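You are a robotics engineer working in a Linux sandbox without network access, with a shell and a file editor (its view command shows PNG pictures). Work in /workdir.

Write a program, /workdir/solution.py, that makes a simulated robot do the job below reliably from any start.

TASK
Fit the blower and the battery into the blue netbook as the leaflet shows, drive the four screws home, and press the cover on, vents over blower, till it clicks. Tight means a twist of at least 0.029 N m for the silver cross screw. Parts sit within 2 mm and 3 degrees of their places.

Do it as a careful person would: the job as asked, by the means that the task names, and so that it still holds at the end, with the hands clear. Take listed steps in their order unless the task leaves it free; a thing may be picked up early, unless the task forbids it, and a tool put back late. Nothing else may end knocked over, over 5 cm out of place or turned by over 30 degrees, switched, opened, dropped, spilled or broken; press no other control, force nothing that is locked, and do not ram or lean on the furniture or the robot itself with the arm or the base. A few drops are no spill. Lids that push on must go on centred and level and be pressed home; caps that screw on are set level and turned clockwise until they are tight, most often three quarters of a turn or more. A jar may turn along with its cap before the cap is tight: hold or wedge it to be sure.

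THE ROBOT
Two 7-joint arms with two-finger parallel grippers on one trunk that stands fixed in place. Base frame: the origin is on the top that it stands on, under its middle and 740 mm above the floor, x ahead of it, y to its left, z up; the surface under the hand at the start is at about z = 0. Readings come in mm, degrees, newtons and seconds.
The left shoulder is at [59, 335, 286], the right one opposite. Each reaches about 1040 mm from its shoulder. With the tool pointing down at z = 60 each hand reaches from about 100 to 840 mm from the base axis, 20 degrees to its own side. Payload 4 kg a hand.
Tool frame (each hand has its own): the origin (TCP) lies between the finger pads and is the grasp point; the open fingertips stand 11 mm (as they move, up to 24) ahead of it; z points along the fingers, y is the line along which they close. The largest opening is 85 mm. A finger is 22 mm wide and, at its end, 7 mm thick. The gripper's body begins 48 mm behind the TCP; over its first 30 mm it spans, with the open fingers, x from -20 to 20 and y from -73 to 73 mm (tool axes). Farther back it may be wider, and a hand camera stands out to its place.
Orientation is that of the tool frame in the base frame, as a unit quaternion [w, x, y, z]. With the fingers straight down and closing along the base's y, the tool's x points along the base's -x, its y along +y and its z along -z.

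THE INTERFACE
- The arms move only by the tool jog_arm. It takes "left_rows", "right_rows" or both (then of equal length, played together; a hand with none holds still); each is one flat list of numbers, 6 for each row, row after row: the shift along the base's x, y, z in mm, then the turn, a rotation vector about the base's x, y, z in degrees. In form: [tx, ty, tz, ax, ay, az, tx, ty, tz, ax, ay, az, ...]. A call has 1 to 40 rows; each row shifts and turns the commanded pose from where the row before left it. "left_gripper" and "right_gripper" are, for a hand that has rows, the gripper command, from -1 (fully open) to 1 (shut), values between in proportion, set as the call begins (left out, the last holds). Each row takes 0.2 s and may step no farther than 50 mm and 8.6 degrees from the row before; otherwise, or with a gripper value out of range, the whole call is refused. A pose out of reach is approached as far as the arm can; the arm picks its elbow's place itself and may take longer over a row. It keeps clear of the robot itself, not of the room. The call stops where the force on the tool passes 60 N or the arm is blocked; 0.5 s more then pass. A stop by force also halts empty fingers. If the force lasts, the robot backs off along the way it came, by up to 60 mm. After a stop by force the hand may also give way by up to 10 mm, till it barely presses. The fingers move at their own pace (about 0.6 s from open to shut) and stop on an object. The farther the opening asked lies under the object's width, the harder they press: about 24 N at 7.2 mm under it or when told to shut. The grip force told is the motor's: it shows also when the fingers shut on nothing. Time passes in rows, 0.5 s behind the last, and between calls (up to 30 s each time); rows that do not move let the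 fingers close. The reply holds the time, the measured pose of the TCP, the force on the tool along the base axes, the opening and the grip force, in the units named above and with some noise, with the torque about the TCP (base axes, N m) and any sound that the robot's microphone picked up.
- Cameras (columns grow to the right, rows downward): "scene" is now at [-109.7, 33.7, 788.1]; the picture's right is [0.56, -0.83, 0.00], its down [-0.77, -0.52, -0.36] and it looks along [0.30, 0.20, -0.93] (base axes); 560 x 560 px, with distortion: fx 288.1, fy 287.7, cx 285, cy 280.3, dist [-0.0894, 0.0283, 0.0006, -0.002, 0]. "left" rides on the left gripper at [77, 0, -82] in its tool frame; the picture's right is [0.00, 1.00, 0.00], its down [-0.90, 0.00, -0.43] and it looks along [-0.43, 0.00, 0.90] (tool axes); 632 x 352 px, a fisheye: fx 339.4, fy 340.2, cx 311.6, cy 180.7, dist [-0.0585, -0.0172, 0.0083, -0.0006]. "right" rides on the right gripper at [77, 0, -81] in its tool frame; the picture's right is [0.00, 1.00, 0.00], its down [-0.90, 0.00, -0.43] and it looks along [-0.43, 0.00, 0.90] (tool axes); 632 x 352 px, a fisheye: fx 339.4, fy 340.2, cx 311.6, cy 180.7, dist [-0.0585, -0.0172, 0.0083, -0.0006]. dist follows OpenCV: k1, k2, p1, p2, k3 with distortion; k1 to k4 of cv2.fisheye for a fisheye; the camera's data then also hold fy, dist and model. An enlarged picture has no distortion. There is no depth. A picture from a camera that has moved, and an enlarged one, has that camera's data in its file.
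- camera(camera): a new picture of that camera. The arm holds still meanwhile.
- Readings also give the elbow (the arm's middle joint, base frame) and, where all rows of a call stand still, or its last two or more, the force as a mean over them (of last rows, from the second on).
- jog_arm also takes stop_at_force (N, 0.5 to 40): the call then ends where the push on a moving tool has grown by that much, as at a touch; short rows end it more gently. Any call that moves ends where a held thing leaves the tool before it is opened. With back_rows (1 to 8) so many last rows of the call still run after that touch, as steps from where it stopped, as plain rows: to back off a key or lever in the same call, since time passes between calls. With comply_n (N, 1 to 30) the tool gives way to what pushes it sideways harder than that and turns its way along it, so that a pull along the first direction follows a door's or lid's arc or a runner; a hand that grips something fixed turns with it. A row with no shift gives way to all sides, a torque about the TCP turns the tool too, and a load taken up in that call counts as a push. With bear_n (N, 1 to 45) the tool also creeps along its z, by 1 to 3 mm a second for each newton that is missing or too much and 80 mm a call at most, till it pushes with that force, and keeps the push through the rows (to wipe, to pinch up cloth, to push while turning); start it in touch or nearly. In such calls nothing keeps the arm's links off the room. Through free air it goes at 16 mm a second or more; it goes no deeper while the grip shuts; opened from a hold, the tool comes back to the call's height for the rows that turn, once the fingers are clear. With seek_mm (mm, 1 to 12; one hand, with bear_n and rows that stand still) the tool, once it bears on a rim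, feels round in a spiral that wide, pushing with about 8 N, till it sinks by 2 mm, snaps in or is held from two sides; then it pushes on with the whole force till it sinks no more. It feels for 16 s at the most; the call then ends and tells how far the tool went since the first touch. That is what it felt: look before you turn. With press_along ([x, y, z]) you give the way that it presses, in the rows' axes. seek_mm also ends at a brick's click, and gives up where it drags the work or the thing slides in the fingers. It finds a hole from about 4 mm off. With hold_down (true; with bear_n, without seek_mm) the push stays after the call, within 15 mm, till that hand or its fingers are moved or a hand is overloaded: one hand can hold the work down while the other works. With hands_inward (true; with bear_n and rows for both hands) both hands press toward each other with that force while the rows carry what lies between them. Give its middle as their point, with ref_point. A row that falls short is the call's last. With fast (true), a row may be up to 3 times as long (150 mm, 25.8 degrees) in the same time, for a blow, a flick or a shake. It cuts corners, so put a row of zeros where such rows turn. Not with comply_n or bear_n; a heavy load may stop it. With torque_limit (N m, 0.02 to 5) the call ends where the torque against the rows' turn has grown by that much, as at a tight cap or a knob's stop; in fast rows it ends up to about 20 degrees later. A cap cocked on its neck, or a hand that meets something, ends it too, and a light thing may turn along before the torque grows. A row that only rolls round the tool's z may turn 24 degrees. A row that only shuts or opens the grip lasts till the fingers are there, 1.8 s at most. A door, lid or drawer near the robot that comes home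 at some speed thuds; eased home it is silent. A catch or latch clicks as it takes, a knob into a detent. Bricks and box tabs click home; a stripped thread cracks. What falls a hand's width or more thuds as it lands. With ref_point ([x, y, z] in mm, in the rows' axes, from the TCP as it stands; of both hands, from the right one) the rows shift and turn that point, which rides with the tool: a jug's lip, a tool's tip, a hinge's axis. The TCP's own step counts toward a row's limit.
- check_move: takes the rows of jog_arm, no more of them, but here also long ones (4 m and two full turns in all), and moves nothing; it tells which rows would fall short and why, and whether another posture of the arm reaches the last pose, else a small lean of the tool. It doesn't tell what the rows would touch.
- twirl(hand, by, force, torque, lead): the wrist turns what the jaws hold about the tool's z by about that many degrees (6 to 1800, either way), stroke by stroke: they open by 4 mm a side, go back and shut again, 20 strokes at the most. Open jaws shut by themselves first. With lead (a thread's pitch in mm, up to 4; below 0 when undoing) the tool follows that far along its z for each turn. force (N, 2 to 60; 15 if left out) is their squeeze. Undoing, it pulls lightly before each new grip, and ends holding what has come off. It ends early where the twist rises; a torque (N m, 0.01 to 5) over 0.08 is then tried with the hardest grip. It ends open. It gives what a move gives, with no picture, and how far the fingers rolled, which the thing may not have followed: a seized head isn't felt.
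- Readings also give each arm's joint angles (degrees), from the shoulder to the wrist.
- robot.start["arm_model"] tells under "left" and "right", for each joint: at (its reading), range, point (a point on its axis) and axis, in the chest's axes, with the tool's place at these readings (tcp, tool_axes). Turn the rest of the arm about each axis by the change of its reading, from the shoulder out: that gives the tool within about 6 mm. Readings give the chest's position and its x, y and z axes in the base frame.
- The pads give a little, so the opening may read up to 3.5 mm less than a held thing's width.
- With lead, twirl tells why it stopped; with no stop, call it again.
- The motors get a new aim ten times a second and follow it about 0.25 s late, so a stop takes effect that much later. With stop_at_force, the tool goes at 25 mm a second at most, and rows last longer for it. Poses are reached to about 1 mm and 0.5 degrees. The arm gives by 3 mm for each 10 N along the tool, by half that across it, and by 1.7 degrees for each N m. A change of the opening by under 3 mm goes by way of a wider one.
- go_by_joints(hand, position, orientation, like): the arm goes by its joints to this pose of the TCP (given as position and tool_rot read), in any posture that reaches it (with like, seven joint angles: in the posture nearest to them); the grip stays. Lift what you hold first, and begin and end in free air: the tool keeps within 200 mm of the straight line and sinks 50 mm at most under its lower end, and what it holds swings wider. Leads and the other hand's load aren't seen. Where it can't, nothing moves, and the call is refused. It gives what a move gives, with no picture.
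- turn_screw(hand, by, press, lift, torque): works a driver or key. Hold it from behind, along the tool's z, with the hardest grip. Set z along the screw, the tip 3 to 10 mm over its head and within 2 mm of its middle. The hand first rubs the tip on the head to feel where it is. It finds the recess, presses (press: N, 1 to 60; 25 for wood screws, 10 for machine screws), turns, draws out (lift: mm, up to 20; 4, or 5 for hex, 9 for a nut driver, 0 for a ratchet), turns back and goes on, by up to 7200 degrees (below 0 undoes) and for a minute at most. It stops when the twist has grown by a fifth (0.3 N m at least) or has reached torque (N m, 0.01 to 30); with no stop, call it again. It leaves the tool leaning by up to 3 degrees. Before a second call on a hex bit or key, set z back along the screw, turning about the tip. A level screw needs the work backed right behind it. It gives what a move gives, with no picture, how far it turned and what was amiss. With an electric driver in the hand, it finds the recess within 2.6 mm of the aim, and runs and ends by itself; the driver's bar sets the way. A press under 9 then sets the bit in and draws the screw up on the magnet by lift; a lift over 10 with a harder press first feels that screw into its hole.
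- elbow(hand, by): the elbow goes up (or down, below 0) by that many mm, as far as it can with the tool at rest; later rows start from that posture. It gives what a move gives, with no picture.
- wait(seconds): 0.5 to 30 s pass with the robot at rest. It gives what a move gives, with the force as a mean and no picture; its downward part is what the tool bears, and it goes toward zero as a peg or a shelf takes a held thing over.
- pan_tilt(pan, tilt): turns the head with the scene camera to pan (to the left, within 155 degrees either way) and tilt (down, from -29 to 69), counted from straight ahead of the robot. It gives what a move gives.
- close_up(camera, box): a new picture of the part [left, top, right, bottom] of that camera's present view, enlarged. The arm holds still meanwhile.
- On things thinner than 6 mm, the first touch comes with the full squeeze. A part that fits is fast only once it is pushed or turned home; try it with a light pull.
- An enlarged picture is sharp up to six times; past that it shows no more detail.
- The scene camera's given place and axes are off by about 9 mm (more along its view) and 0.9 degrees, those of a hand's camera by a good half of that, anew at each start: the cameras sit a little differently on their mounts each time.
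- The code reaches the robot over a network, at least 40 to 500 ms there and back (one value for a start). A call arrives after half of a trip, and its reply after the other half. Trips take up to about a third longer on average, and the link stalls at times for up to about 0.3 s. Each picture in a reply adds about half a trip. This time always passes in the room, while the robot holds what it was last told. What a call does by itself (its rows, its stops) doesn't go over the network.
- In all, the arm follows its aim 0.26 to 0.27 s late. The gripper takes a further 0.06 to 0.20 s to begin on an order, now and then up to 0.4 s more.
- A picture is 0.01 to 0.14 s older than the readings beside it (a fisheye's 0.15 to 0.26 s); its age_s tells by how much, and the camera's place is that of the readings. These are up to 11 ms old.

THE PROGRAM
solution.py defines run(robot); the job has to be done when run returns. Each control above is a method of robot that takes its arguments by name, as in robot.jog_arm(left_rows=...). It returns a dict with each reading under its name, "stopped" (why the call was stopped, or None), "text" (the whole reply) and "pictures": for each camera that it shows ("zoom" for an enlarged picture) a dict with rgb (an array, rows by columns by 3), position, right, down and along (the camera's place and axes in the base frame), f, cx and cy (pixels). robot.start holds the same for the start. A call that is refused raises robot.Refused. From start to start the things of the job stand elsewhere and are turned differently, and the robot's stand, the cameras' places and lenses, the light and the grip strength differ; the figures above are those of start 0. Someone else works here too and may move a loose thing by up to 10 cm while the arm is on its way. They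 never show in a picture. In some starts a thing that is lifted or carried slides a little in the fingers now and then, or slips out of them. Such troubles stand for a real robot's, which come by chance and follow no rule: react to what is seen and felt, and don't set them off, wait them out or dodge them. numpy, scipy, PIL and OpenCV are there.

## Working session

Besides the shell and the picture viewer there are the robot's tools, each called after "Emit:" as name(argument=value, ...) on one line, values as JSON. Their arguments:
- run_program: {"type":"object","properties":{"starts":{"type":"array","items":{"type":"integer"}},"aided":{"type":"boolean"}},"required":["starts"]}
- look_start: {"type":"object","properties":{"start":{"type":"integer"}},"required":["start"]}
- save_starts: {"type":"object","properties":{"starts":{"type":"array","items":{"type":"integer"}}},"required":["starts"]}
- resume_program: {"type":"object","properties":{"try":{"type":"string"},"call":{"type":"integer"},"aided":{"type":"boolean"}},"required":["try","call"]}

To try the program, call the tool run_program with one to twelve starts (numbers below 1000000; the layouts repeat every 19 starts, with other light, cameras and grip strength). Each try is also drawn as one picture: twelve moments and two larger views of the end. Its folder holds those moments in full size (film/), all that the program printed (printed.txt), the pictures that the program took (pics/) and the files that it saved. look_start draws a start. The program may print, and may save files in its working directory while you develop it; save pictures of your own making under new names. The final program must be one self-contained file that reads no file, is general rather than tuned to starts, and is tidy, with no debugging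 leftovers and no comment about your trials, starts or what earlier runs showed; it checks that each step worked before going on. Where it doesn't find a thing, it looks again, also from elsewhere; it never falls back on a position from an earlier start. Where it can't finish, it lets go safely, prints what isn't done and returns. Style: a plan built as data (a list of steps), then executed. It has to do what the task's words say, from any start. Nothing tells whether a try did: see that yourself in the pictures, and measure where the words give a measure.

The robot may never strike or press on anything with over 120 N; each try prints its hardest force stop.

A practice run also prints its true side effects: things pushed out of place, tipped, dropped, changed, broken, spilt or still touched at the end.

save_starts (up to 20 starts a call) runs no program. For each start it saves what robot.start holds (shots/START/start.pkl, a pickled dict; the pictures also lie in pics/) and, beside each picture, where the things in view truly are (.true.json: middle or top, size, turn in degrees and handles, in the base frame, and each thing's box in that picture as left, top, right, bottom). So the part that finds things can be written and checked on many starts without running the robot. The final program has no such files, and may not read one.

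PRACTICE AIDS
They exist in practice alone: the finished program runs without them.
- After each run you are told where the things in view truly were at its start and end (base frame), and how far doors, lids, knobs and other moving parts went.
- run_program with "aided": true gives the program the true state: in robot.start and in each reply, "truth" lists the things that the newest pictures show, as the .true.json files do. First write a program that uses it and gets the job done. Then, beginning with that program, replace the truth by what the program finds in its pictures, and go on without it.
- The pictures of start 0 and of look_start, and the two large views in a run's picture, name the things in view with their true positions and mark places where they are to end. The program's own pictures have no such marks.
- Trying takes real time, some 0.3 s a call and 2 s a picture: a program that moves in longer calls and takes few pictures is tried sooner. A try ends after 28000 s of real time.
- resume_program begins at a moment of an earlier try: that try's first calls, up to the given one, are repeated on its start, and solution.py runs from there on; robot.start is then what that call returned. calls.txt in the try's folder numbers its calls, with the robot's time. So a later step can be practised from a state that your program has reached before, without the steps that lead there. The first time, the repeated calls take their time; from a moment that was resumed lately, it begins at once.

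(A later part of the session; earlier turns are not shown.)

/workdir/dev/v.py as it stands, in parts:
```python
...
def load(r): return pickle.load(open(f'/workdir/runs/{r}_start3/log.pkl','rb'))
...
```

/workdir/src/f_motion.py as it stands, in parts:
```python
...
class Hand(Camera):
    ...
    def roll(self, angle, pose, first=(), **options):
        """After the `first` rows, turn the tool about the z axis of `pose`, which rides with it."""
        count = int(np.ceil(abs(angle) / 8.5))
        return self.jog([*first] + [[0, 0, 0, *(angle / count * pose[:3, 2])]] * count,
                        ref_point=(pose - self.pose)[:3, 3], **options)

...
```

```bash
cd /workdir && sed -n '/STEP 1 /,$p' runs/038_start101/trace.txt | cut -c1-210 | grep -v "feel.*-> [3-9]\.\|feel.*-> [2]\." | head -90
```

```text
[59 p26 t90] STEP 1 fit the blower
[59 p26 t90]   best_grasp blower -> Grasp(left [0.0, 20.5, 25.2, -90.0, 8.0] [64.0, 47.0, 0.0, 94.0, -2.0, 47.0, -7.0] 7)
[66 p27 t130]   search NETBOOK [p26] -> Fit([233.2, 299.3, 0.0, -89.8, 0.0] 0.85 0.94)
[77 p31 t154]   search NETBOOK [p27] -> Fit([233.2, 299.3, 1.0, -89.8, 0.2] 0.95 0.94)
[77 p31 t154]   search NETBOOK [p28] -> Fit([233.6, 301.5, 0.9, -89.8, 0.2] 0.95 1.00)
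[77 p31 t154]   search NETBOOK [p29] -> Fit([236.2, 301.0, 1.2, -89.9, 0.2] 0.81 0.84)
[77 p31 t154]   search NETBOOK [p30] -> Fit([236.2, 300.8, 0.9, -89.7, 0.1] 0.95 0.92)
[77 p31 t154]   measure NETBOOK [p27 p28 p29 p30] -> Fit([234.6, 300.1, -0.1, -90.0, 0.0] 0.92 1.00)
[77 p31 t154]   use left -> left
[82 p32 t168]   search BLOWER [p31] -> Fit([242.7, -71.6, 0.0, -146.0, 0.0] 0.95 0.95)
[82 p32 t168]   screw_heads [p31] [242.7, -71.6, 8.0] -> [Head([238.1, -66.7, 0.0] 0.56 0.00) Head([244.7, -68.7, 0.0] 0.55 0.00) Head([240.7, -72.9, 0.0] 0.54 0.00) Head([239.0, -103.4, 0.0] 0.53 0.00) Head([2
[82 p32 t168]   screw_heads [p31] [242.7, -71.6, 8.0] -> [Head([238.3, -67.2, 8.0] 0.56 0.00) Head([244.4, -68.9, 8.0] 0.56 0.00) Head([240.5, -72.7, 8.0] 0.55 0.00) Head([221.8, -88.1, 8.0] 0.54 0.05) Head([23
[82 p32 t168]   best_grasp blower -> Grasp(left [0.0, 20.5, 25.2, -90.0, 8.0] [64.0, 47.0, 0.0, 94.0, -2.0, 47.0, -7.0] 19)
[82 p32 t168]   best_grasp blower -> Grasp(left [0.0, 20.5, 25.2, -90.0, 8.0] [64.0, 47.0, 0.0, 94.0, -2.0, 47.0, -7.0] 19)
[83 p32 t170]   jog {'left_gripper': -0.47887323943661975} [242.7, -10.4, 84.8, -90.1, 170.0] j3,7 [-0.0, 47.0] open 63.0 [0.2, 0.2, 0.3] [-0.01, 0.03, 0.01] 
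[88 p33 t182]   fit_lying BLOWER [p31 p32] -> Fit([242.6, -71.8, 0.0, -145.9, 0.0] 0.93 0.95)
[88 p33 t182]   measure BLOWER [p32] -> Fit([242.6, -71.8, 0.0, -145.9, 0.0] 0.89 0.94)
[91 p33 t188]   jog {'left_gripper': 1.0} [254.5, -89.4, 25.2, -56.0, 172.1] j3,7 [-1.0, -8.0] open 48.7 [0.1, -0.3, 0.0] [0.0, -0.03, -0.02] 
[91 p33 t188]   hold blower [-17.6, -0.0, 27.9, 90.0, 172.1] -> None
[92 p33 t189]   take blower -> True
[100 p34 t210]   measure BLOWER [p33] -> Fit([278.8, 384.4, 37.6, -89.9, 4.2] 0.87 0.69)
[100 p34 t210]   measure BLOWER [p33] -> Fit([279.1, 384.4, 37.8, -89.9, 4.4] 0.87 0.68)
[100 p34 t210]   hold blower [-16.4, 0.1, 30.7, 90.0, 167.8] -> None
[100 p34 t210]   measure NETBOOK [p33] -> Fit([234.5, 299.8, 0.0, -90.0, 0.0] 0.80 0.44)
[103 p34 t217]   feel [278.2, 384.8, 10.0, -90.0, 0.0] 10 -> -0.11
[104 p34 t219]   jog {'bear_n': 8} [278.3, 384.9, 9.5, -89.9, 0.2] j3,7 [2.0, 8.0] open 48.6 [1.9, -1.2, 8.9] [0.08, 0.19, 0.01] 
[106 p34 t222]   jog {'left_gripper': -0.352112676056338} [278.3, 385.0, 9.6, -89.8, 0.2] j3,7 [2.0, 8.0] open 57.4 [-0.9, -0.5, 0.3] [0.01, 0.0, 0.0] 
[110 p35 t232]   search BLOWER [p34] -> Fit([278.0, 385.0, 9.6, -90.0, 0.0] 0.97 0.95)
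[110 p35 t232]   measure NETBOOK [p34] -> Fit([234.5, 300.2, 0.0, -90.1, 0.0] 0.95 0.21)
[110 p35 t232] STEP 2 fit the battery
[110 p35 t232]   best_grasp battery -> Grasp(right [7.1, 0.0, 24.3, 180.0, 20.0] [53.0, 47.0, 0.0, 95.0, -20.0, 52.0, -39.0] 6)
[113 p35 t240]   use right -> right
[117 p36 t248]   search BATTERY [p35] -> Fit([249.5, 71.3, 12.0, -0.5, 0.0] 0.90 0.95)
[117 p36 t248]   screw_heads [p35] [249.5, 71.3, 22.0] -> [Head([160.9, 87.6, 0.0] 0.96 0.01) Head([360.2, 59.7, 0.0] 0.92 0.04) Head([138.9, 61.7, 0.0] 0.89 0.01) Head([173.2, 195.2, 0.0] 0.86 0.13) Head([187.
[117 p36 t248]   screw_heads [p35] [249.5, 71.3, 22.0] -> [Head([169.4, 86.7, 22.0] 0.96 0.02) Head([180.4, 183.7, 22.0] 0.91 0.13) Head([349.4, 61.4, 22.0] 0.83 0.05) Head([149.4, 63.2, 22.0] 0.80 0.01) Head([
[117 p36 t248]   best_grasp battery -> Grasp(right [7.1, 0.0, 24.3, 180.0, 20.0] [53.0, 47.0, 0.0, 95.0, -20.0, 52.0, -39.0] 12)
[117 p36 t248]   best_grasp battery -> Grasp(right [7.1, 0.0, 24.3, 180.0, 20.0] [53.0, 47.0, 0.0, 95.0, -20.0, 52.0, -39.0] 12)
[118 p36 t252]   jog {'right_gripper': -0.5492957746478873} [248.6, 134.2, 158.5, -89.9, 170.0] j3,7 [0.0, -161.0] open 66.1 [0.6, -1.0, -0.2] [-0.04, 0.01, 0.05] 
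[121 p37 t260]   fit_lying BATTERY [p35 p36] -> Fit([249.6, 71.4, 12.0, -0.5, 0.0] 0.89 0.95)
[121 p37 t260]   measure BATTERY [p36] -> Fit([249.6, 71.4, 12.0, -0.5, 0.0] 0.85 0.82)
[124 p37 t266]   jog {'right_gripper': 1.0} [257.1, 71.5, 36.6, -0.5, 160.0] j3,7 [-1.0, -40.0] open 51.8 [-0.1, 0.7, 0.3] [-0.01, 0.03, 0.01] 
[124 p37 t266]   hold battery [1.4, 0.1, 25.7, 0.1, 160.0] -> None
[125 p37 t267]   take battery -> True
[130 p38 t282]   measure BATTERY [p37] -> Fit([184.6, 299.9, 38.1, -90.1, 0.6] 0.77 0.71)
[130 p38 t282]   measure BATTERY [p37] -> Fit([183.7, 299.3, 40.5, -90.9, 4.0] 0.50 0.70)
[130 p38 t282]   hold battery [2.4, -0.4, 26.9, 0.2, 159.5] -> None
[130 p38 t282]   measure NETBOOK [p37] -> Fit([233.7, 299.3, 0.0, -89.5, 0.0] 0.66 0.30)
[139 p38 t300]   feel [184.0, 299.4, 10.0, -89.5, 0.0] 5.49 -> -1.53
[140 p38 t302]   jog {'bear_n': 8} [185.2, 300.9, 8.4, -89.9, 0.4] j3,7 [3.0, -150.0] open 51.8 [-1.4, -3.3, 5.1] [0.34, -0.1, 0.12] 
[142 p38 t305]   jog {'right_gripper': -0.42723004694835676} [185.5, 301.0, 8.6, -89.9, 0.4] j3,7 [3.0, -150.0] open 61.2 [0.3, -0.4, -0.2] [0.05, 0.02, 0.0] 
[146 p39 t320]   search BATTERY [p38] -> Fit([184.4, 300.1, 8.4, -89.8, 0.0] 0.76 0.95)
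[146 p39 t320]   measure NETBOOK [p38] -> Fit([234.2, 299.9, 0.0, -90.1, 0.0] 0.92 0.66)
[146 p39 t320] TROUBLE Trouble("the battery doesn't sit in its place") at check_seated < fit_part
[147 p39 t322]   jog {'right_gripper': -0.647887323943662} [186.3, 239.0, 155.9, 89.8, 169.8] j3,7 [-2.0, 15.0] open 70.4 [0.3, -0.2, -0.2] [-0.01, 0.04, 0.01] 
[148 p39 t323] STEP 2 fit the battery
[148 p39 t323]   best_grasp battery -> Grasp(right [7.1, 0.0, 24.3, 0.0, 20.0] [76.0, 50.0, 0.0, 88.0, -12.0, 23.0, 24.0] 12)
[148 p39 t323]   use right -> right
[151 p40 t326]   search BATTERY [p39] -> Fit([184.3, 300.0, 8.4, -89.7, 0.0] 0.80 0.95)
[151 p40 t326]   screw_heads [p39] [184.3, 300.0, 18.4] -> [Head([199.7, 388.5, 0.0] 0.96 0.01) Head([174.8, 190.3, 0.0] 0.90 0.10) Head([173.5, 409.8, 0.0] 0.89 0.04) Head([218.6, 238.9, 0.0] 0.88 0.04) Head([
[151 p40 t326]   screw_heads [p39] [184.3, 300.0, 18.4] -> [Head([198.6, 380.8, 18.4] 0.97 0.01) Head([215.9, 243.5, 18.4] 0.90 0.08) Head([175.9, 198.8, 18.4] 0.89 0.10) Head([215.3, 356.1, 18.4] 0.80 0.17) He
[151 p40 t326]   best_grasp battery -> Grasp(right [7.1, 0.0, 24.3, 0.0, 20.0] [76.0, 50.0, 0.0, 88.0, -12.0, 23.0, 24.0] 12)
[151 p40 t326]   best_grasp battery -> Grasp(right [7.1, 0.0, 24.3, 0.0, 20.0] [76.0, 50.0, 0.0, 88.0, -12.0, 23.0, 24.0] 12)
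[152 p40 t329]   jog {'right_gripper': -0.5492957746478873} [185.4, 238.2, 155.2, 89.8, 169.8] j3,7 [-0.0, 15.0] open 66.3 [0.2, -0.1, 0.9] [-0.02, -0.01, 0.01] 
[155 p41 t333]   fit_lying BATTERY [p39 p40] -> Fit([184.3, 300.1, 8.4, -89.8, 0.0] 0.77 0.95)
[155 p41 t333]   measure BATTERY [p40] -> Fit([184.3, 300.1, 8.4, -89.8, 0.0] 0.74 0.74)
[160 p41 t341]   jog {'right_gripper': 1.0} [184.8, 293.7, 37.7, 90.1, 159.8] j3,7 [-1.0, 23.0] open 52.2 [-0.7, -2.7, 8.5] [0.08, 0.11, -0.01] 
[160 p41 t341]   hold battery [-4.1, -0.4, 29.7, 179.9, 159.8] -> None
[161 p41 t342]   take battery -> True
[162 p41 t343]    !! go_by_joints stopped (right hand): the held thing left the tool; the commanded pose is now the measured one
[162 p41 t343] TROUBLE Slipped('the held thing slipped out of the fingers') at command < _cmded < hop < travel < approach < carry < bring < fit_part
[163 p41 t344]   jog {'right_gripper': 0.7863849765258216} [185.2, 293.4, 68.2, 90.2, 159.7] j3,7 [-1.0, 22.0] open 9.9 [0.2, -1.1, -0.4] [0.0, 0.01, 0.0] 
[164 p41 t346] STEP 2 fit the battery
[164 p41 t346]   best_grasp battery -> Grasp(right [7.1, -0.0, 24.3, 0.0, 20.0] [76.0, 51.0, 0.0, 88.0, -13.0, 22.0, 25.0] 5)
[164 p41 t346]   use right -> right
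[167 p42 t349]   search BATTERY [p41] -> None
[170 p43 t355]   search BATTERY [p42] -> Fit([183.4, 298.9, 11.1, -90.1, 1.8] 0.87 0.65)
[173 p44 t360]   search BATTERY [p43] -> Fit([183.9, 299.3, 9.2, -90.0, 0.7] 0.81 0.84)
[173 p44 t360]   screw_heads [p43] [183.9, 299.4, 19.2] -> [Head([199.8, 387.4, 0.0] 0.96 0.01) Head([217.8, 360.6, 0.0] 0.93 0.18) Head([217.6, 237.4, 0.0] 0.87 0.03) Head([173.6, 409.0, 0.0] 0.83 0.01) Head([
[173 p44 t360]   screw_heads [p43] [183.9, 299.4, 19.2] -> [Head([198.6, 379.5, 19.2] 0.97 0.01) Head([215.1, 355.0, 19.2] 0.89 0.12) Head([214.9, 242.2, 19.2] 0.88 0.01) Head([75.0, 224.1, 19.2] 0.80 0.09) Hea
[173 p44 t360]   best_grasp battery -> Grasp(right [7.1, 0.0, 24.3, -0.0, 20.0] [77.0, 50.0, 0.0, 88.0, -11.0, 24.0, 23.0] 11)
[173 p44 t360]   best_grasp battery -> Grasp(right [7.1, 0.0, 24.3, -0.0, 20.0] [77.0, 50.0, 0.0, 88.0, -11.0, 24.0, 23.0] 11)
[174 p44 t364]   jog {'right_gripper': -0.5492957746478873} [184.6, 237.6, 158.1, 90.0, 169.9] j3,7 [-0.0, 15.0] open 66.6 [-0.5, -0.4, 0.5] [-0.01, 0.01, 0.01] 
[177 p45 t367]   fit_lying BATTERY [p43 p44] -> Fit([184.0, 299.0, 9.2, -90.0, 0.0] 0.81 0.84)
[177 p45 t367]   measure BATTERY [p44] -> Fit([184.0, 299.0, 9.2, -90.0, 0.0] 0.81 0.75)
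[182 p45 t375]   jog {'right_gripper': 1.0} [183.7, 293.1, 38.2, 90.1, 159.6] j3,7 [-1.0, 23.0] open 51.9 [-0.8, -2.6, 8.0] [-0.1, 0.18, 0.05] 
[182 p45 t375]   hold battery [-4.6, 0.5, 29.2, -179.8, 159.6] -> None
[183 p45 t376]   take battery -> True
[186 p46 t379]   measure BATTERY [p45] -> Fit([182.9, 301.6, 40.2, -90.1, 0.6] 0.85 0.50)
[186 p46 t379]   measure BATTERY [p45] -> Fit([182.9, 301.6, 40.2, -90.1, 0.6] 0.85 0.50)
[186 p46 t379]   hold battery [-2.9, -0.2, 29.7, -179.7, 159.3] -> None
```

```bash
cd /workdir && cat src/e_arms.py; cat dev/v.py dev/pv.py dev/off.py; ls runs/038_start101 runs/038_start101/film
```

```text
# ---------------------------------------------------------------- the robot's body

TRUNK = [box(flat(yaw=yaw), (-47, 47), (-28, 28), (0, 70)) for yaw in (0, 45, 90, 135)] + [
    box(flat(), (-70, 66), (-28, 28), (70, 112)),
    box(frame(turn=(0, -10.7, 0)), (-25, 25), (-25, 25), (100, 800)),
    box(flat(-150, 0, 830), (-90, 90), (-90, 90), (-90, 90))]
PARKED = (0, -25, 0, 45, 0, 60)
FINGER_BALLS = 10


def fingertips(opening):
    """How far the fingertips stand ahead of the TCP."""
    return np.sqrt(57.15 ** 2 - (opening / 2 - 5.4) ** 2) - 32.5


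def hand_balls(opening):
    """Balls (x, y, z, radius) in tool axes that fill the hand, the fingers' ends first."""
    tip, y = fingertips(opening), opening / 2
    side = np.array([(-6, y + 3, tip - 5, 5), (6, y + 3, tip - 5, 5), (-4, y + 6, tip - 14, 7), (4, y + 6, tip - 14, 7),
                     (0, y + 7, tip - 26, 11), (0, y + 11, tip - 42, 16), (0, y + 13, tip - 62, 21),
                     (0, y / 2 + 24, -62, 25), (50, 20, -155, 32)])
    middle = [(85, 0, -92, 27), (-40, 0, -92, 26)] + [(0, 0, z, 43) for z in range(-88, -300, -42)]
    return np.vstack([np.stack([side, side * (1, -1, 1, 1)], 1).reshape(-1, 4), middle])


def hand_outline(opening):
    """Corners of the blocks of the hand that its own camera sees."""
    tip, y = fingertips(opening), opening / 2
    side = [corners((-11.5, 11.5), (y - 0.3, y + 8), (tip - 40, tip + 0.7)),
            corners((-8, 8), (y, y + 17), (tip - 40, tip - 5)),
            corners((-20, 20), (y - 4, y + 30), (tip - 62, tip - 38)),
            np.vstack([corners((-20, 20), (y - 6, y + 34), (tip - 58,)), corners((-20, 20), (4, 75), (-60,))])]
    return side + [block * (1, -1, 1) for block in side] + [corners((-32, 30), (-70, 70), (-72, -50))]


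def spin(angles, axis):
    return Rotation.from_rotvec(np.multiply.outer(angles, np.eye(3)[axis])).as_matrix()


class Linkage:
    """An arm as a chain of z and y joints. Postures are rows of seven joint angles."""

    def __init__(self, model, chest):
        points, axes = np.array(model["point"]) + chest, unit(np.array(model["axis"]))
        tcp, self.tool = np.array(model["tcp"]) + chest, np.array(model["tool_axes"]).T
        for joint in reversed(range(7)):
            undo = Rotation.from_rotvec(-np.radians(model["at"][joint]) * axes[joint]).as_matrix()
            points[joint + 1:] = (points[joint + 1:] - points[joint]) @ undo.T + points[joint]
            axes[joint + 1:] = axes[joint + 1:] @ undo.T
            tcp, self.tool = undo @ (tcp - points[joint]) + points[joint], undo @ self.tool
        self.limits, self.signs = np.array(model["range"], float), np.sign(axes.sum(1))
        self.shoulder = np.r_[points[0, :2], points[1, 2]]
        self.upper, self.fore, self.hand = np.diff([*points[1::2, 2], tcp[2]])

    def forward(self, postures):
        """Elbows, wrists and tool poses."""
        angles = np.radians(np.atleast_2d(postures)) * self.signs
        turns = list(itertools.accumulate((spin(angles[:, j], 2 - j % 2) for j in range(7)), np.matmul))
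        elbows = self.shoulder + self.upper * turns[1][..., 2]
        wrists = elbows + self.fore * turns[3][..., 2]
        poses = np.tile(np.eye(4), (len(angles), 1, 1))
        poses[:, :3, :3], poses[:, :3, 3] = turns[6] @ self.tool, wrists + self.hand * turns[6][..., 2]
        return elbows, wrists, poses

    def solve(self, poses, swivels):
        """Elbow-up postures for these poses, with the third joint at `swivels`, and the degrees to spare."""
        poses = np.reshape(poses, (-1, 4, 4))
        x, y, z = (poses[:, :3, 3] - self.hand * poses[:, :3, 2] - self.shoulder).T
        cosine = (x * x + y * y + z * z - self.upper ** 2 - self.fore ** 2) / (2 * self.upper * self.fore)
        bend, swivel = np.arccos(np.clip(cosine, -1, 1)), np.radians(swivels) * self.signs[2] + 0 * x
        out, aside = self.fore * np.sin(bend) * np.array([np.cos(swivel), np.sin(swivel)])
        ahead = np.sqrt(np.maximum(x * x + y * y - aside ** 2, 0))
        first = [np.arctan2(y, x) - np.arctan2(aside, ahead),
                 np.arctan2(ahead, z) - np.arctan2(out, self.upper + self.fore * np.cos(bend)), swivel, bend]
        forearm = spin(first[0], 2) @ spin(first[1], 1) @ spin(swivel, 2) @ spin(bend, 1)
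        rest = forearm.transpose(0, 2, 1) @ poses[:, :3, :3] @ self.tool.T
        way = np.where(rest[:, 0, 2] < 0, -1, 1)
        last = [np.arctan2(way * rest[:, 1, 2], way * rest[:, 0, 2]), way * np.arccos(np.clip(rest[:, 2, 2], -1, 1)),
                np.arctan2(way * rest[:, 2, 1], -way * rest[:, 2, 0])]
        postures = (np.degrees(np.stack(first + last, 1)) * self.signs + 180) % 360 - 180
        spare = np.minimum(postures - self.limits[:, 0], self.limits[:, 1] - postures)
        spare[:, 3] = np.minimum(4 * spare[:, 3], postures[:, 3] - 8)
        return postures, np.where(ahead > 0, spare.min(1), -99)

    def allows(self, postures):
        return bool(np.all((postures >= self.limits[:, 0] - 1) & (postures <= self.limits[:, 1] + 1)))

    def raised(self, posture, height):
        """The posture with the tool lifted to `height`, and drawn in where the arm is too short for that."""
        _, (wrist,), (pose,) = self.forward(posture)
        lift = height - pose[2, 3]
        if lift < 5:
            return posture
        reach = wrist + (0, 0, lift) - self.shoulder
        most = np.sqrt(max((self.upper + self.fore - 12) ** 2 - reach[2] ** 2, 0))
        inward = reach[:2] * min(0, most / length(reach[:2]) - 1)
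        (lifted,), (spare,) = self.solve(flat(*inward, lift) @ pose, posture[2])
        return lifted if spare > 0 and np.abs(lifted - posture).max() < 120 else posture

    def balls(self, postures, tool_balls):
        """Centres and radii of balls that fill the arm: five for the upper arm, five for the forearm, the rest."""
        elbows, wrists, poses = self.forward(postures)
        shares = np.linspace(0.2, 1, 5)[:, None]
        return (np.concatenate([self.shoulder + shares * (elbows - self.shoulder)[:, None],
                                elbows[:, None] + shares * (wrists - elbows)[:, None],
                                tool_balls[:, :3] @ poses[:, :3, :3].transpose(0, 2, 1) + poses[:, None, :3, 3]], 1),
                np.r_[[52] * 5, [47] * 5, tool_balls[:, 3]])

    def post(self):
        """Centres and radii of balls that fill the arm's fixed part."""
        return np.linspace(self.shoulder * (1, 1, 0.05), self.shoulder, 8), np.full(8, 51.0)


def ball_gaps(centres, radii, others, other_radii):
    return (length(centres[:, :, None] - others) - radii[:, None] - other_radii).min((1, 2))

import sys,pickle,glob,numpy as np,cv2,time
from PIL import Image,ImageDraw
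for f in sorted(glob.glob('/workdir/src/[a-y]_*.py')): exec(compile(open(f).read(),f,'exec'))
np.set_printoptions(precision=2,suppress=True,linewidth=170)
def qpose(p,q):
    T=np.eye(4); T[:3,:3]=Rotation.from_quat([q[1],q[2],q[3],q[0]]).as_matrix(); T[:3,3]=p; return T
MOUNT={'left':np.zeros(6),'right':np.zeros(6),'scene':np.zeros(6)}
def oldview(p):
    if p['cam']=='scene':
        c=np.eye(4); c[:3,3]=p['position']; return View(p,c,MOUNT['scene'])
    T=qpose(p['tcp'],p['quat']); v=View(p,T@flat(77.2,0,-81.4),MOUNT[p['cam']]); v.tool=T; return v
def load(r): return pickle.load(open(f'/workdir/runs/{r}_start3/log.pkl','rb'))
def overlay(view,model,pose,size=None,reach=0.8,text=''):
    im=(255*(view.rgb/255)**0.7); im[view.clear==0]*=(1,0.6,0.6); k=2
    I=Image.fromarray(im.astype(np.uint8)).resize((im.shape[1]*k,)*2,Image.BICUBIC); d=ImageDraw.Draw(I)
    if model is not None:
      m=match_edges(model,pose,view,reach)
      for u,f,o in zip(view.pixels(apply(pose,m.points)),m.found,m.offsets):
        x,y=(u+0.5)*k; d.ellipse([x-2,y-2,x+2,y+2],fill=(0,255,0) if f and abs(o)<1 else (255,0,0))
    if size: I=I.resize((size,size),Image.LANCZOS)
    ImageDraw.Draw(I).text((3,3),text,fill=(255,255,0))
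    return I
def sheet(ims,n,path='/tmp/a.png'):
    w,h=ims[0].size; W=Image.new('RGB',(w*n,h*((len(ims)+n-1)//n)))
    for k,I in enumerate(ims): W.paste(I,((k%n)*w,(k//n)*h))
    W.save(path)
def show(T): return np.r_[T[:3,3],yaw_of(T),tilt_of(T)]
def loadlog(run,mounts=None):
    L,C=pickle.load(open(glob.glob(f'/workdir/runs/{run}')[0]+'/log.pkl','rb')); V=[]
    for i,d in enumerate(L):
        v=View.__new__(View); v.__dict__.update(d); v.index=i
        v.rgb=cv2.imdecode(np.frombuffer(d['rgb'],np.uint8),1).astype(np.float32); v.clear=cv2.imdecode(np.frombuffer(d['clear'],np.uint8),0)
        if mounts is not None: v.mount=mounts[d['cam']]
        V.append(v)
    return V,C
def truth_of(V,name):
    T=[]
    for v in V:
        for t in v.truth or []:
            if t['name']==name and not any(np.linalg.norm(np.subtract(t['centre'],u['centre']))<3 for u in T): T.append(t)
    return T
from v import *
# pv.py run size ncols idx...
V,C=loadlog(sys.argv[1]); size=int(sys.argv[2])
ims=[]
for i in sys.argv[4:]:
    v=V[int(i)]; I=overlay(v,None,None,size,text=f'{i} {v.tag}'); ims.append(I)
sheet(ims,int(sys.argv[3]))
from v import *
import types
def _unbox(b):
    if not isinstance(b,dict): return Box(*b)
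    t=Terrain.__new__(Terrain); un=lambda a:np.unpackbits(a)[:np.prod(b['shape'])].reshape(b['shape'])>0
    t.chart=Chart([],Terrain.LOW,Terrain.HIGH,0,Terrain.SCALE); t.tall=un(b['tall']); t.mark(un(b['taken'])); return t
class Rob:
    Refused=RuntimeError
def offline(run,step):
    S=pickle.load(open(f'/workdir/runs/{run}/states.pkl','rb'))[step]
    L,C=pickle.load(open(f'/workdir/runs/{run}/log.pkl','rb'))
    r=Rob(); r.start=S['start']; f=Fitter(r)
    f.link.now=[c[2] for c in C[:S['call']] if 'left_position' in c[2]][-1] if S['call'] else S['start']
    f.room.clear(); f.room.update({k:[_unbox(b) for b in v] for k,v in S['room'].items()})
    for k,c in {**f.hands,'scene':f.head}.items(): c.mount[:]=S['mounts'][k]
    for k,h in f.hands.items(): h.calibrated=S['cal'][k]
    for k,t in f.things.items(): t.pose,t.seat=S['things'][k]
    for n,p in S['screws']: s=new_screw(0); s.name=n; s.pose=p; f.screws.append(s)
    f.hand=f.hands.get(S['hand']); f.__dict__.update(S['plain'])
    if S['held']: f.hold(f.things[S['held'][0]],S['held'][1])
    return f
def why(f,hand,pose,opening,touching):
    q,sp=hand.linkage.solve(pose,0); room=dict(f.room); out={}
    for k,v in room.items():
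        f.room.clear(); f.room[k]=v; out[k]=round(float(hand.clearance(q,opening,touching=touching,alone=True)[0]))
    f.room.clear(); base=hand.clearance(q,opening,alone=True)[0]; f.room.update(room)
    return q[0].round(),sp.round(),round(base),{k:v for k,v in out.items() if v<min(8,base-1)}
runs/038_start101:
calls.txt
film
film.png
log.pkl
pics
printed.txt
solution.py
states.pkl
trace.txt

runs/038_start101/film:
00_0s.png
01_20s.png
02_61s.png
03_86s.png
04_163s.png
05_212s.png
06_300s.png
07_375s.png
08_522s.png
09_643s.png
10_834s.png
11_888s.png
```

```bash
cd /workdir && sed -n '/^\[186 /,$p' runs/038_start101/trace.txt | cut -c1-190 | grep -v "screw_heads\|use " | head -60; cd dev; python3 pv.py 038_start101 400 4 38 41 46 47 50 51 52 53 54 55 56 57
```

```text
[186 p46 t379]   measure BATTERY [p45] -> Fit([182.9, 301.6, 40.2, -90.1, 0.6] 0.85 0.50)
[186 p46 t379]   measure BATTERY [p45] -> Fit([182.9, 301.6, 40.2, -90.1, 0.6] 0.85 0.50)
[186 p46 t379]   hold battery [-2.9, -0.2, 29.7, -179.7, 159.3] -> None
[186 p46 t379]   measure NETBOOK [p45] -> Fit([232.3, 299.3, 0.0, -90.1, 0.0] 0.96 0.39)
[188 p46 t386]   feel [182.3, 299.4, 10.0, -90.1, 0.0] 10 -> -0.33
[189 p46 t387]   jog {'bear_n': 8} [182.6, 300.4, 9.3, -90.2, 0.2] j3,7 [-2.0, 23.0] open 51.9 [-0.2, -4.1, 5.2] [-0.08, 0.1, -0.05] 
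[191 p46 t390]   jog {'right_gripper': -0.42957746478873227} [182.5, 300.3, 9.2, -90.1, 0.3] j3,7 [-2.0, 23.0] open 61.3 [0.6, 0.1, 0.4] [0.03, -0.02, -0.03] 
[195 p47 t394]   search BATTERY [p46] -> Fit([182.5, 300.4, 9.3, -90.1, 0.0] 0.79 0.95)
[195 p47 t394]   measure NETBOOK [p46] -> Fit([232.6, 299.8, 0.0, -90.1, 0.0] 0.91 0.78)
[195 p47 t394] STEP 3 stand a screw in hole 1
[195 p47 t394]   best_grasp screw 1 -> Grasp(right [0.4, 0.4, 32.9, 45.0, 20.0] [98.0, 45.0, 0.0, 100.0, 37.0, 27.0, 95.0] 18)
[200 p48 t408]   best_grasp screw 1 -> Grasp(right [0.4, 0.4, 32.9, 45.0, 20.0] [98.0, 45.0, 0.0, 100.0, 37.0, 27.0, 95.0] 18)
[201 p48 t410]   jog {'right_gripper': 0.5070422535211268} [66.4, 183.2, 75.6, 89.9, 155.2] j3,7 [-1.0, -2.0] open 21.1 [0.8, 0.2, 0.1] [-0.01, -0.01, 0.01] 
[207 p49 t425]   jog {'right_gripper': 1.0} [65.0, 218.2, 32.6, -135.2, 159.9] j3,7 [-0.0, 94.0] open 7.2 [0.9, -0.4, 0.3] [0.01, 0.0, 0.03] 
[207 p49 t425]   hold screw 1 [11.8, -0.0, 30.4, -133.4, 159.9] -> None
[208 p49 t426]   take screw 1 -> True
[215 p50 t447]   measure NETBOOK [p49] -> Fit([233.0, 299.2, 0.0, -90.1, 0.0] 0.88 0.12)
[218 p51 t450]    !! jog_arm stopped in row 2 (right hand): the held thing left the tool; the commanded pose is now the measured one
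[218 p51 t450] TROUBLE Slipped('the held thing slipped out of the fingers') at command < _cmded < jog < _jogged < touch < feel < set_screw
[219 p51 t452]   jog {'right_gripper': 0.784037558685446} [170.1, 404.3, 55.3, -45.4, 160.0] j3,7 [1.0, -111.0] open 9.9 [0.6, 0.4, -0.7] [0.02, -0.04, 0.03] 
[220 p51 t453] STEP 3 stand a screw in hole 1
[220 p51 t453]   best_grasp screw 1 -> None
[234 p57 t483]   specks -> []
[234 p57 t483]   best_grasp screw 2 -> Grasp(right [-4.9, -1.3, 32.2, -165.0, 10.0] [82.0, 42.0, 0.0, 105.0, -15.0, 38.0, -55.0] 25)
[240 p58 t497]   best_grasp screw 2 -> Grasp(right [-2.5, 4.4, 32.2, 120.0, 10.0] [85.0, 38.0, 0.0, 116.0, -18.0, 19.0, -128.0] 26)
[241 p58 t499]   jog {'right_gripper': 0.5070422535211268} [28.7, 147.8, 88.2, -44.8, 170.0] j3,7 [1.0, -146.0] open 20.7 [-1.2, -1.0, -0.7] [0.02, 0.0, 0.02] 
[247 p59 t508]   jog {'right_gripper': 1.0} [69.2, 109.0, 31.9, -60.1, 169.8] j3,7 [-0.0, -127.0] open 7.1 [-0.5, -0.5, 0.6] [-0.03, 0.03, -0.01] 
[247 p59 t508]   hold screw 2 [10.5, -0.0, 30.5, -60.5, 169.8] -> None
[248 p59 t510]   take screw 2 -> True
[255 p60 t522]   measure NETBOOK [p59] -> Fit([233.1, 299.1, 0.0, -90.2, 0.0] 0.95 0.13)
[259 p61 t528]   feel [170.8, 404.0, 18.2, 0.0, 0.0] 5 -> 0.58
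[259 p61 t528]   hold screw 2 [10.6, 0.0, 31.1, -60.5, 169.8] -> None
[262 p61 t532]   feel [173.4, 406.6, 15.0, 0.0, 0.0] 5.20 -> 4.50
[265 p61 t536]   feel [174.2, 406.6, 15.0, 0.0, 0.0] 6.50 -> 4.50
[268 p61 t540]   feel [173.8, 407.3, 15.0, 0.0, 0.0] 6.50 -> 4.90
[271 p61 t545]   feel [173.0, 407.3, 15.0, 0.0, 0.0] 6.90 -> 4.70
[274 p61 t549]   feel [172.6, 406.6, 15.0, 0.0, 0.0] 6.70 -> 4.70
[277 p61 t554]   feel [173.0, 405.9, 15.0, 0.0, 0.0] 6.70 -> 4.50
[279 p61 t557]   feel [173.8, 405.9, 15.0, 0.0, 0.0] 6.50 -> 4.60
[283 p61 t562]   feel [175.0, 406.6, 15.0, 0.0, 0.0] 6.60 -> 4.20
[286 p61 t566]   feel [174.7, 407.6, 15.0, 0.0, 0.0] 6.20 -> 5.30
[289 p61 t570]   feel [173.9, 408.1, 15.0, 0.0, 0.0] 7.30 -> 5.60
[292 p61 t575]   feel [172.9, 408.1, 15.0, 0.0, 0.0] 7.60 -> 5.10
[295 p61 t580]   feel [172.1, 407.6, 15.0, 0.0, 0.0] 7.10 -> 4.60
[298 p61 t584]   feel [171.8, 406.6, 15.0, 0.0, 0.0] 6.60 -> 4.70
[301 p61 t588]   feel [172.1, 405.7, 15.0, 0.0, 0.0] 6.70 -> 4.70
[303 p61 t592]   feel [172.9, 405.1, 15.0, 0.0, 0.0] 6.70 -> 4.40
[306 p61 t596]   feel [173.9, 405.1, 15.0, 0.0, 0.0] 6.40 -> 4.20
[311 p61 t602]   feel [174.7, 405.7, 15.0, 0.0, 0.0] 6.20 -> 4.20
[312 p61 t603] TROUBLE Trouble("the screw doesn't find its hole") at set_screw
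[313 p61 t604] STEP 3 stand a screw in hole 1
[316 p62 t607]   measure NETBOOK [p61] -> Fit([233.2, 299.3, 0.0, -90.1, 0.0] 0.95 0.13)
[320 p63 t614]   feel [170.8, 404.2, 18.2, 0.0, 0.0] 5 -> 0.20
[320 p63 t614]   hold screw 2 [10.7, 0.0, 31.3, -60.5, 169.8] -> None
[323 p63 t618]   feel [173.4, 406.8, 15.0, 0.0, 0.0] 5.20 -> 4.30
[325 p63 t621]   feel [174.2, 406.8, 15.0, 0.0, 0.0] 6.30 -> 4.30
[328 p63 t625]   feel [173.8, 407.5, 15.0, 0.0, 0.0] 6.30 -> 4.70
[330 p63 t628]   feel [173.0, 407.5, 15.0, 0.0, 0.0] 6.70 -> 4.80
[333 p63 t633]   feel [172.6, 406.8, 15.0, 0.0, 0.0] 6.80 -> 4.20
[337 p63 t638]   feel [173.0, 406.1, 15.0, 0.0, 0.0] 6.20 -> 4.30
```

View /tmp/a.png

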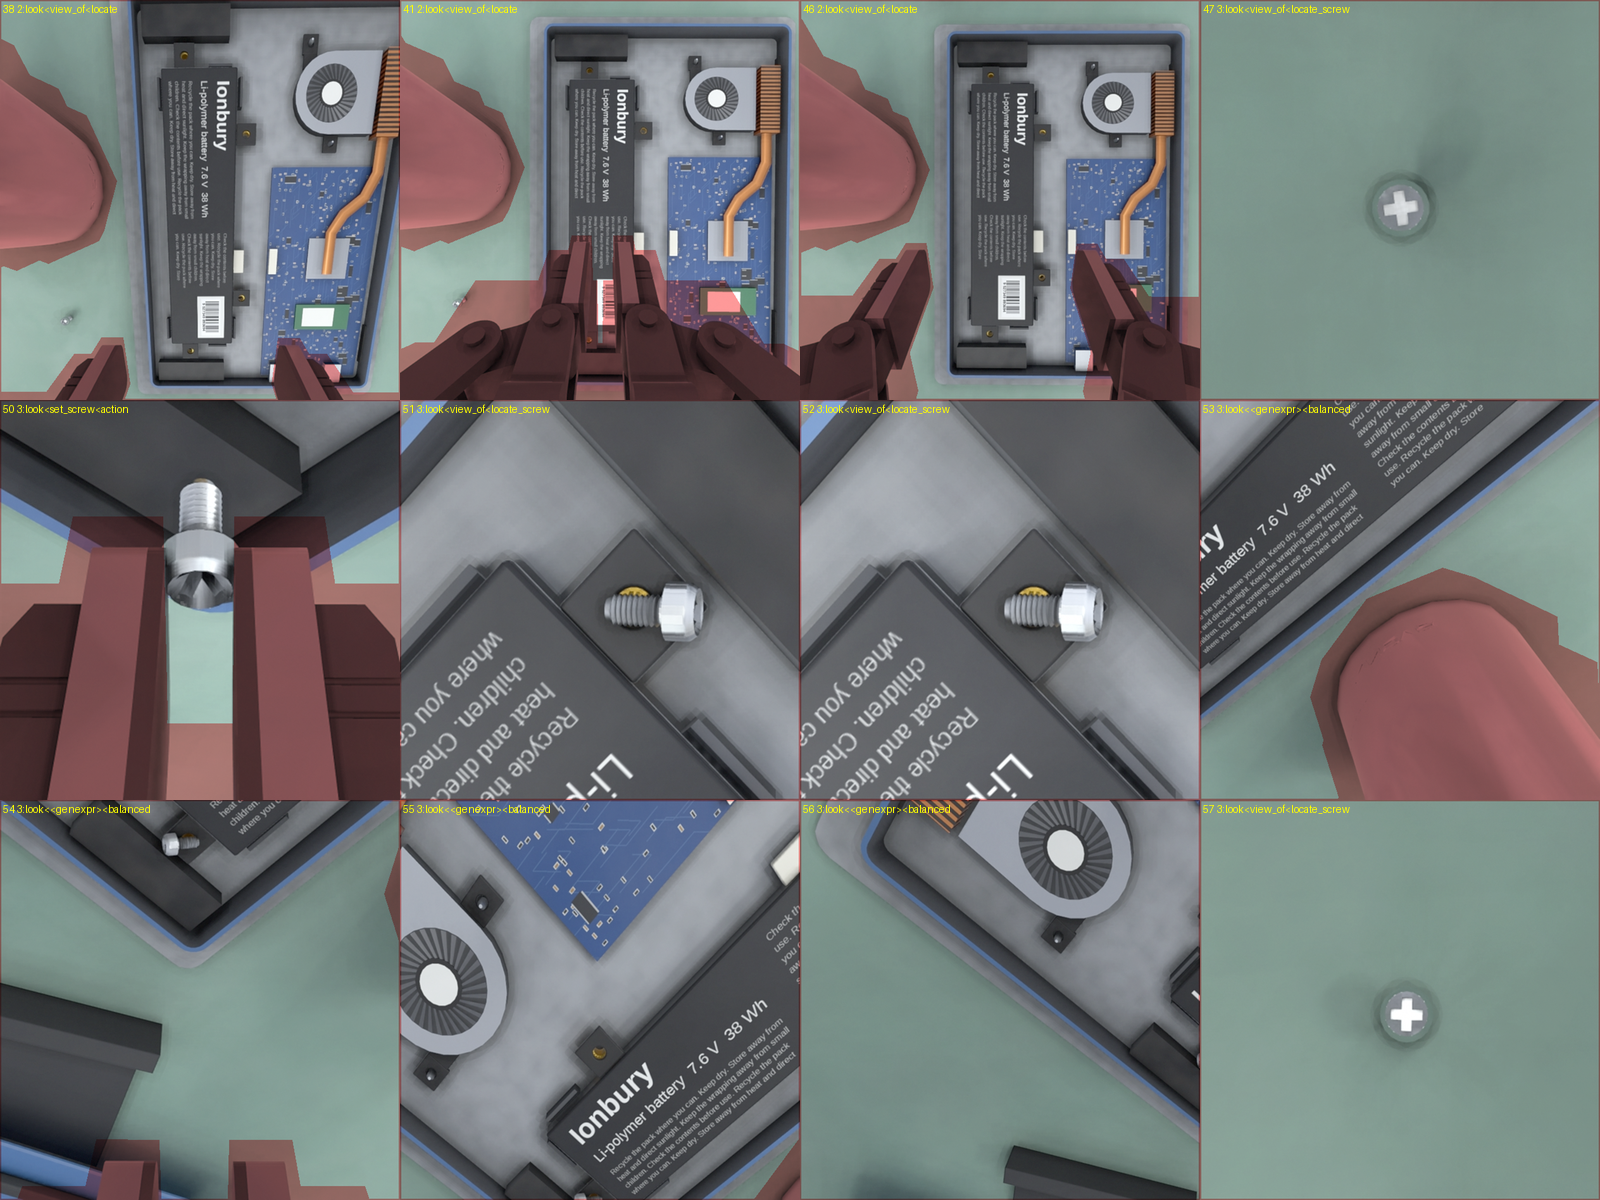

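```bash
cd /workdir/dev && cat > cl.py <<'E'
import sys,pickle,numpy as np
from scipy.spatial.transform import Rotation
L,C=pickle.load(open(f'/workdir/runs/{sys.argv[1]}/log.pkl','rb'))
side=sys.argv[2]
for i in range(int(sys.argv[3]),min(int(sys.argv[4]),len(C))):
    c,a,r,tag=C[i]
    if 't' not in r: print(i+1,c); continue
    o={k:(np.round(v,1).tolist() if np.size(v)<8 else f'{np.size(v)//6}x{np.round(np.ravel(v)[-6:],1).tolist()}') if not isinstance(v,str) else v for k,v in a.items() if k not in('orientation','like','ref_point','hand','position')}
    R=Rotation.from_quat(np.roll(r[side+'_tool_rot'],-1)).as_matrix()
    print(i+1,c[:5],o or '',r['t'],r[side+'_position'],'tilt %.1f'%np.degrees(np.arccos(-R[2,2])),'F',r[side+'_contact_force'],'o',r[side+'_opening'],r[side+'_gripper_force'],(r['stopped'] or '')[:40],*[l for l in r['text'].splitlines() if 'heard' in l])
E
python3 cl.py 038_start101 right 206 219; echo; python3 cl.py 038_start101 right 159 163; echo;  python3 cl.py 038_start3 right 222 237; echo; python3 cl.py 038_start3 right 70 77; grep -n "take screw" ../runs/038_start10[23]/trace.txt | head
```

```text
207 jog_a {'right_rows': [0.0, 0.0, 0.0, 0.0, 0.0, 0.0], 'right_gripper': 1.0} 425.0 [65.0, 218.2, 32.6] tilt 20.1 F [0.9, -0.4, 0.3] o 7.2 39.8 
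208 go_by  426.2 [65.3, 218.6, 58.4] tilt 20.1 F [-0.1, -0.1, -0.8] o 7.2 39.6 
209 go_by  431.0 [66.0, 219.6, 107.8] tilt 20.1 F [0.0, -0.1, -0.3] o 7.2 40.3 
210 go_by  438.3 [304.8, 94.5, 120.9] tilt 16.2 F [0.7, -0.2, 0.5] o 7.2 39.5 
211 go_by  441.6 [256.8, 276.6, 105.7] tilt 9.2 F [0.3, -1.3, -0.2] o 7.2 39.9 
212 go_by  444.8 [172.9, 407.9, 107.9] tilt 20.1 F [0.1, 0.1, 0.3] o 7.2 40.0 
213 go_by  446.0 [172.5, 407.8, 73.1] tilt 20.0 F [0.0, -0.8, -0.3] o 7.2 39.9 
214 wait {'seconds': 0.5} 447.3 [172.3, 407.7, 72.9] tilt 20.0 F [0.0, 0.3, -0.4] o 7.2 39.5 
215 close_up
216 close_up
217 go_by  449.3 [170.4, 404.9, 56.0] tilt 20.0 F [-0.1, -0.4, 0.0] o 6.4 0.2 
218 jog_a {'right_rows': '17x[0.0, 0.0, -0.6, 0.0, 0.0, 0.0]', 'stop_at_force': 2} 450.5 [170.0, 404.3, 55.3] tilt 20.0 F [0.1, 0.4, 0.0] o 0.2 29.6 stopped in row 2 (right hand): the held 
219 jog_a {'right_rows': [0.0, 0.0, 0.0, 0.0, 0.0, 0.0], 'right_gripper': 0.8} 451.7 [170.1, 404.3, 55.3] tilt 20.0 F [0.6, 0.4, -0.7] o 9.9 0.1 

160 jog_a {'right_rows': [0.0, 0.0, 0.0, 0.0, 0.0, 0.0], 'right_gripper': 1.0} 340.9 [184.8, 293.7, 37.7] tilt 20.2 F [-0.7, -2.7, 8.5] o 52.2 39.5 
161 go_by  342.1 [185.3, 293.4, 68.6] tilt 20.3 F [0.7, 0.3, 0.1] o 52.2 0.8 
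162 go_by  343.3 [185.2, 293.4, 68.3] tilt 20.3 F [-1.2, 0.7, -0.8] o 0.1 21.0 stopped (right hand): the held thing lef
163 jog_a {'right_rows': [0.0, 0.0, 0.0, 0.0, 0.0, 0.0], 'right_gripper': 0.8} 344.4 [185.2, 293.4, 68.2] tilt 20.3 F [0.2, -1.1, -0.4] o 9.9 0.2 

223 jog_a {'left_rows': '7x[0.0, 0.0, -3.0, 0.0, 0.0, 0.0]', 'stop_at_force': 4} 412.1 [294.0, -330.0, 1016.4] tilt 100.0 F [0.2, -0.8, -0.4] o 15.9 0.0 
224 go_by  413.0 [294.0, -330.0, 1016.4] tilt 100.0 F [0.6, 0.2, 0.5] o 15.9 0.1 
225 jog_a {'left_rows': [0.0, 0.0, 0.0, 0.0, 0.0, 0.0], 'left_gripper': 1.0} 414.1 [294.0, -330.0, 1016.4] tilt 100.0 F [0.0, 0.0, -0.1] o 15.9 0.0 
226 go_by  415.1 [294.0, -330.0, 1016.4] tilt 100.0 F [-0.2, 0.5, 0.3] o 15.9 0.3 
227 go_by  416.2 [294.0, -330.0, 1016.4] tilt 100.0 F [-0.7, -0.2, -0.3] o 15.9 0.1 
228 go_by  418.2 [293.8, -329.9, 1016.5] tilt 100.0 F [0.2, 0.5, 0.8] o 15.9 0.1 
229 go_by  420.2 [293.8, -329.9, 1016.5] tilt 100.0 F [0.0, -0.2, 0.6] o 15.9 0.0 
230 go_by  421.2 [294.1, -330.0, 1016.4] tilt 100.0 F [0.3, -0.7, -0.3] o 15.9 0.0 
231 wait {'seconds': 0.5} 422.3 [294.0, -330.0, 1016.4] tilt 100.0 F [-0.7, 0.0, -0.6] o 15.9 0.0 
232 close_up
233 close_up
234 go_by  423.9 [294.0, -330.0, 1016.4] tilt 100.0 F [-0.3, -0.7, 0.1] o 15.9 0.1 
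235 jog_a {'left_rows': '17x[0.0, 0.0, -0.6, 0.0, 0.0, 0.0]', 'stop_at_force': 2} 425.9 [293.9, -330.0, 1016.4] tilt 100.0 F [0.1, 0.7, 0.2] o 15.9 0.1 stopped in row 7 (left hand): the force 
236 jog_a {'left_rows': [0.0, 0.0, 0.0, 0.0, 0.0, 0.0], 'left_gripper': 0.8} 427.0 [294.0, -330.0, 1016.4] tilt 100.0 F [0.1, -0.1, 0.1] o 15.9 0.0 
237 go_by  428.4 [294.0, -330.0, 1016.4] tilt 100.0 F [-0.2, 0.7, -0.6] o 15.9 0.1 

71 go_by  128.4 [312.0, -360.7, 26.3] tilt 15.8 F [0.3, -0.5, -0.6] o 63.0 0.0 
72 go_by  129.3 [310.5, -360.4, 26.4] tilt 15.9 F [0.5, -0.7, 0.4] o 63.0 0.0 
73 jog_a {'right_rows': [0.0, 0.0, 0.0, 0.0, 0.0, 0.0], 'right_gripper': 1.0} 131.1 [310.7, -360.7, 27.2] tilt 15.9 F [0.7, 0.6, 2.9] o 49.8 42.2 
74 go_by  132.2 [310.9, -360.9, 57.0] tilt 15.8 F [0.3, 0.7, 0.3] o 49.8 41.9 
75 go_by  134.7 [310.8, -362.3, 186.3] tilt 16.0 F [0.5, -0.1, -0.5] o 49.8 42.4 
76 go_by  138.8 [380.6, -272.1, 182.3] tilt 6.7 F [-0.4, 0.5, -0.1] o 0.0 31.5 stopped (right hand): the held thing lef heard: thud
77 go_by  141.7 [343.4, -343.3, 84.6] tilt 10.0 F [-0.6, -0.2, -0.9] o 0.0 31.3 
../runs/038_start102/trace.txt:84:[149 p41 t289]   take screw 1 -> True
../runs/038_start102/trace.txt:102:[181 p46 t344]   take screw 2 -> True
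../runs/038_start102/trace.txt:119:[210 p51 t390]   take screw 3 -> True
../runs/038_start102/trace.txt:136:[239 p56 t437]   take screw 4 -> True
../runs/038_start103/trace.txt:123:[190 p48 t351]   take screw 2 -> True
../runs/038_start103/trace.txt:140:[223 p53 t402]   take screw 1 -> True
../runs/038_start103/trace.txt:158:[255 p61 t446]   take screw 3 -> True
../runs/038_start103/trace.txt:175:[289 p66 t504]   take screw 4 -> True
```

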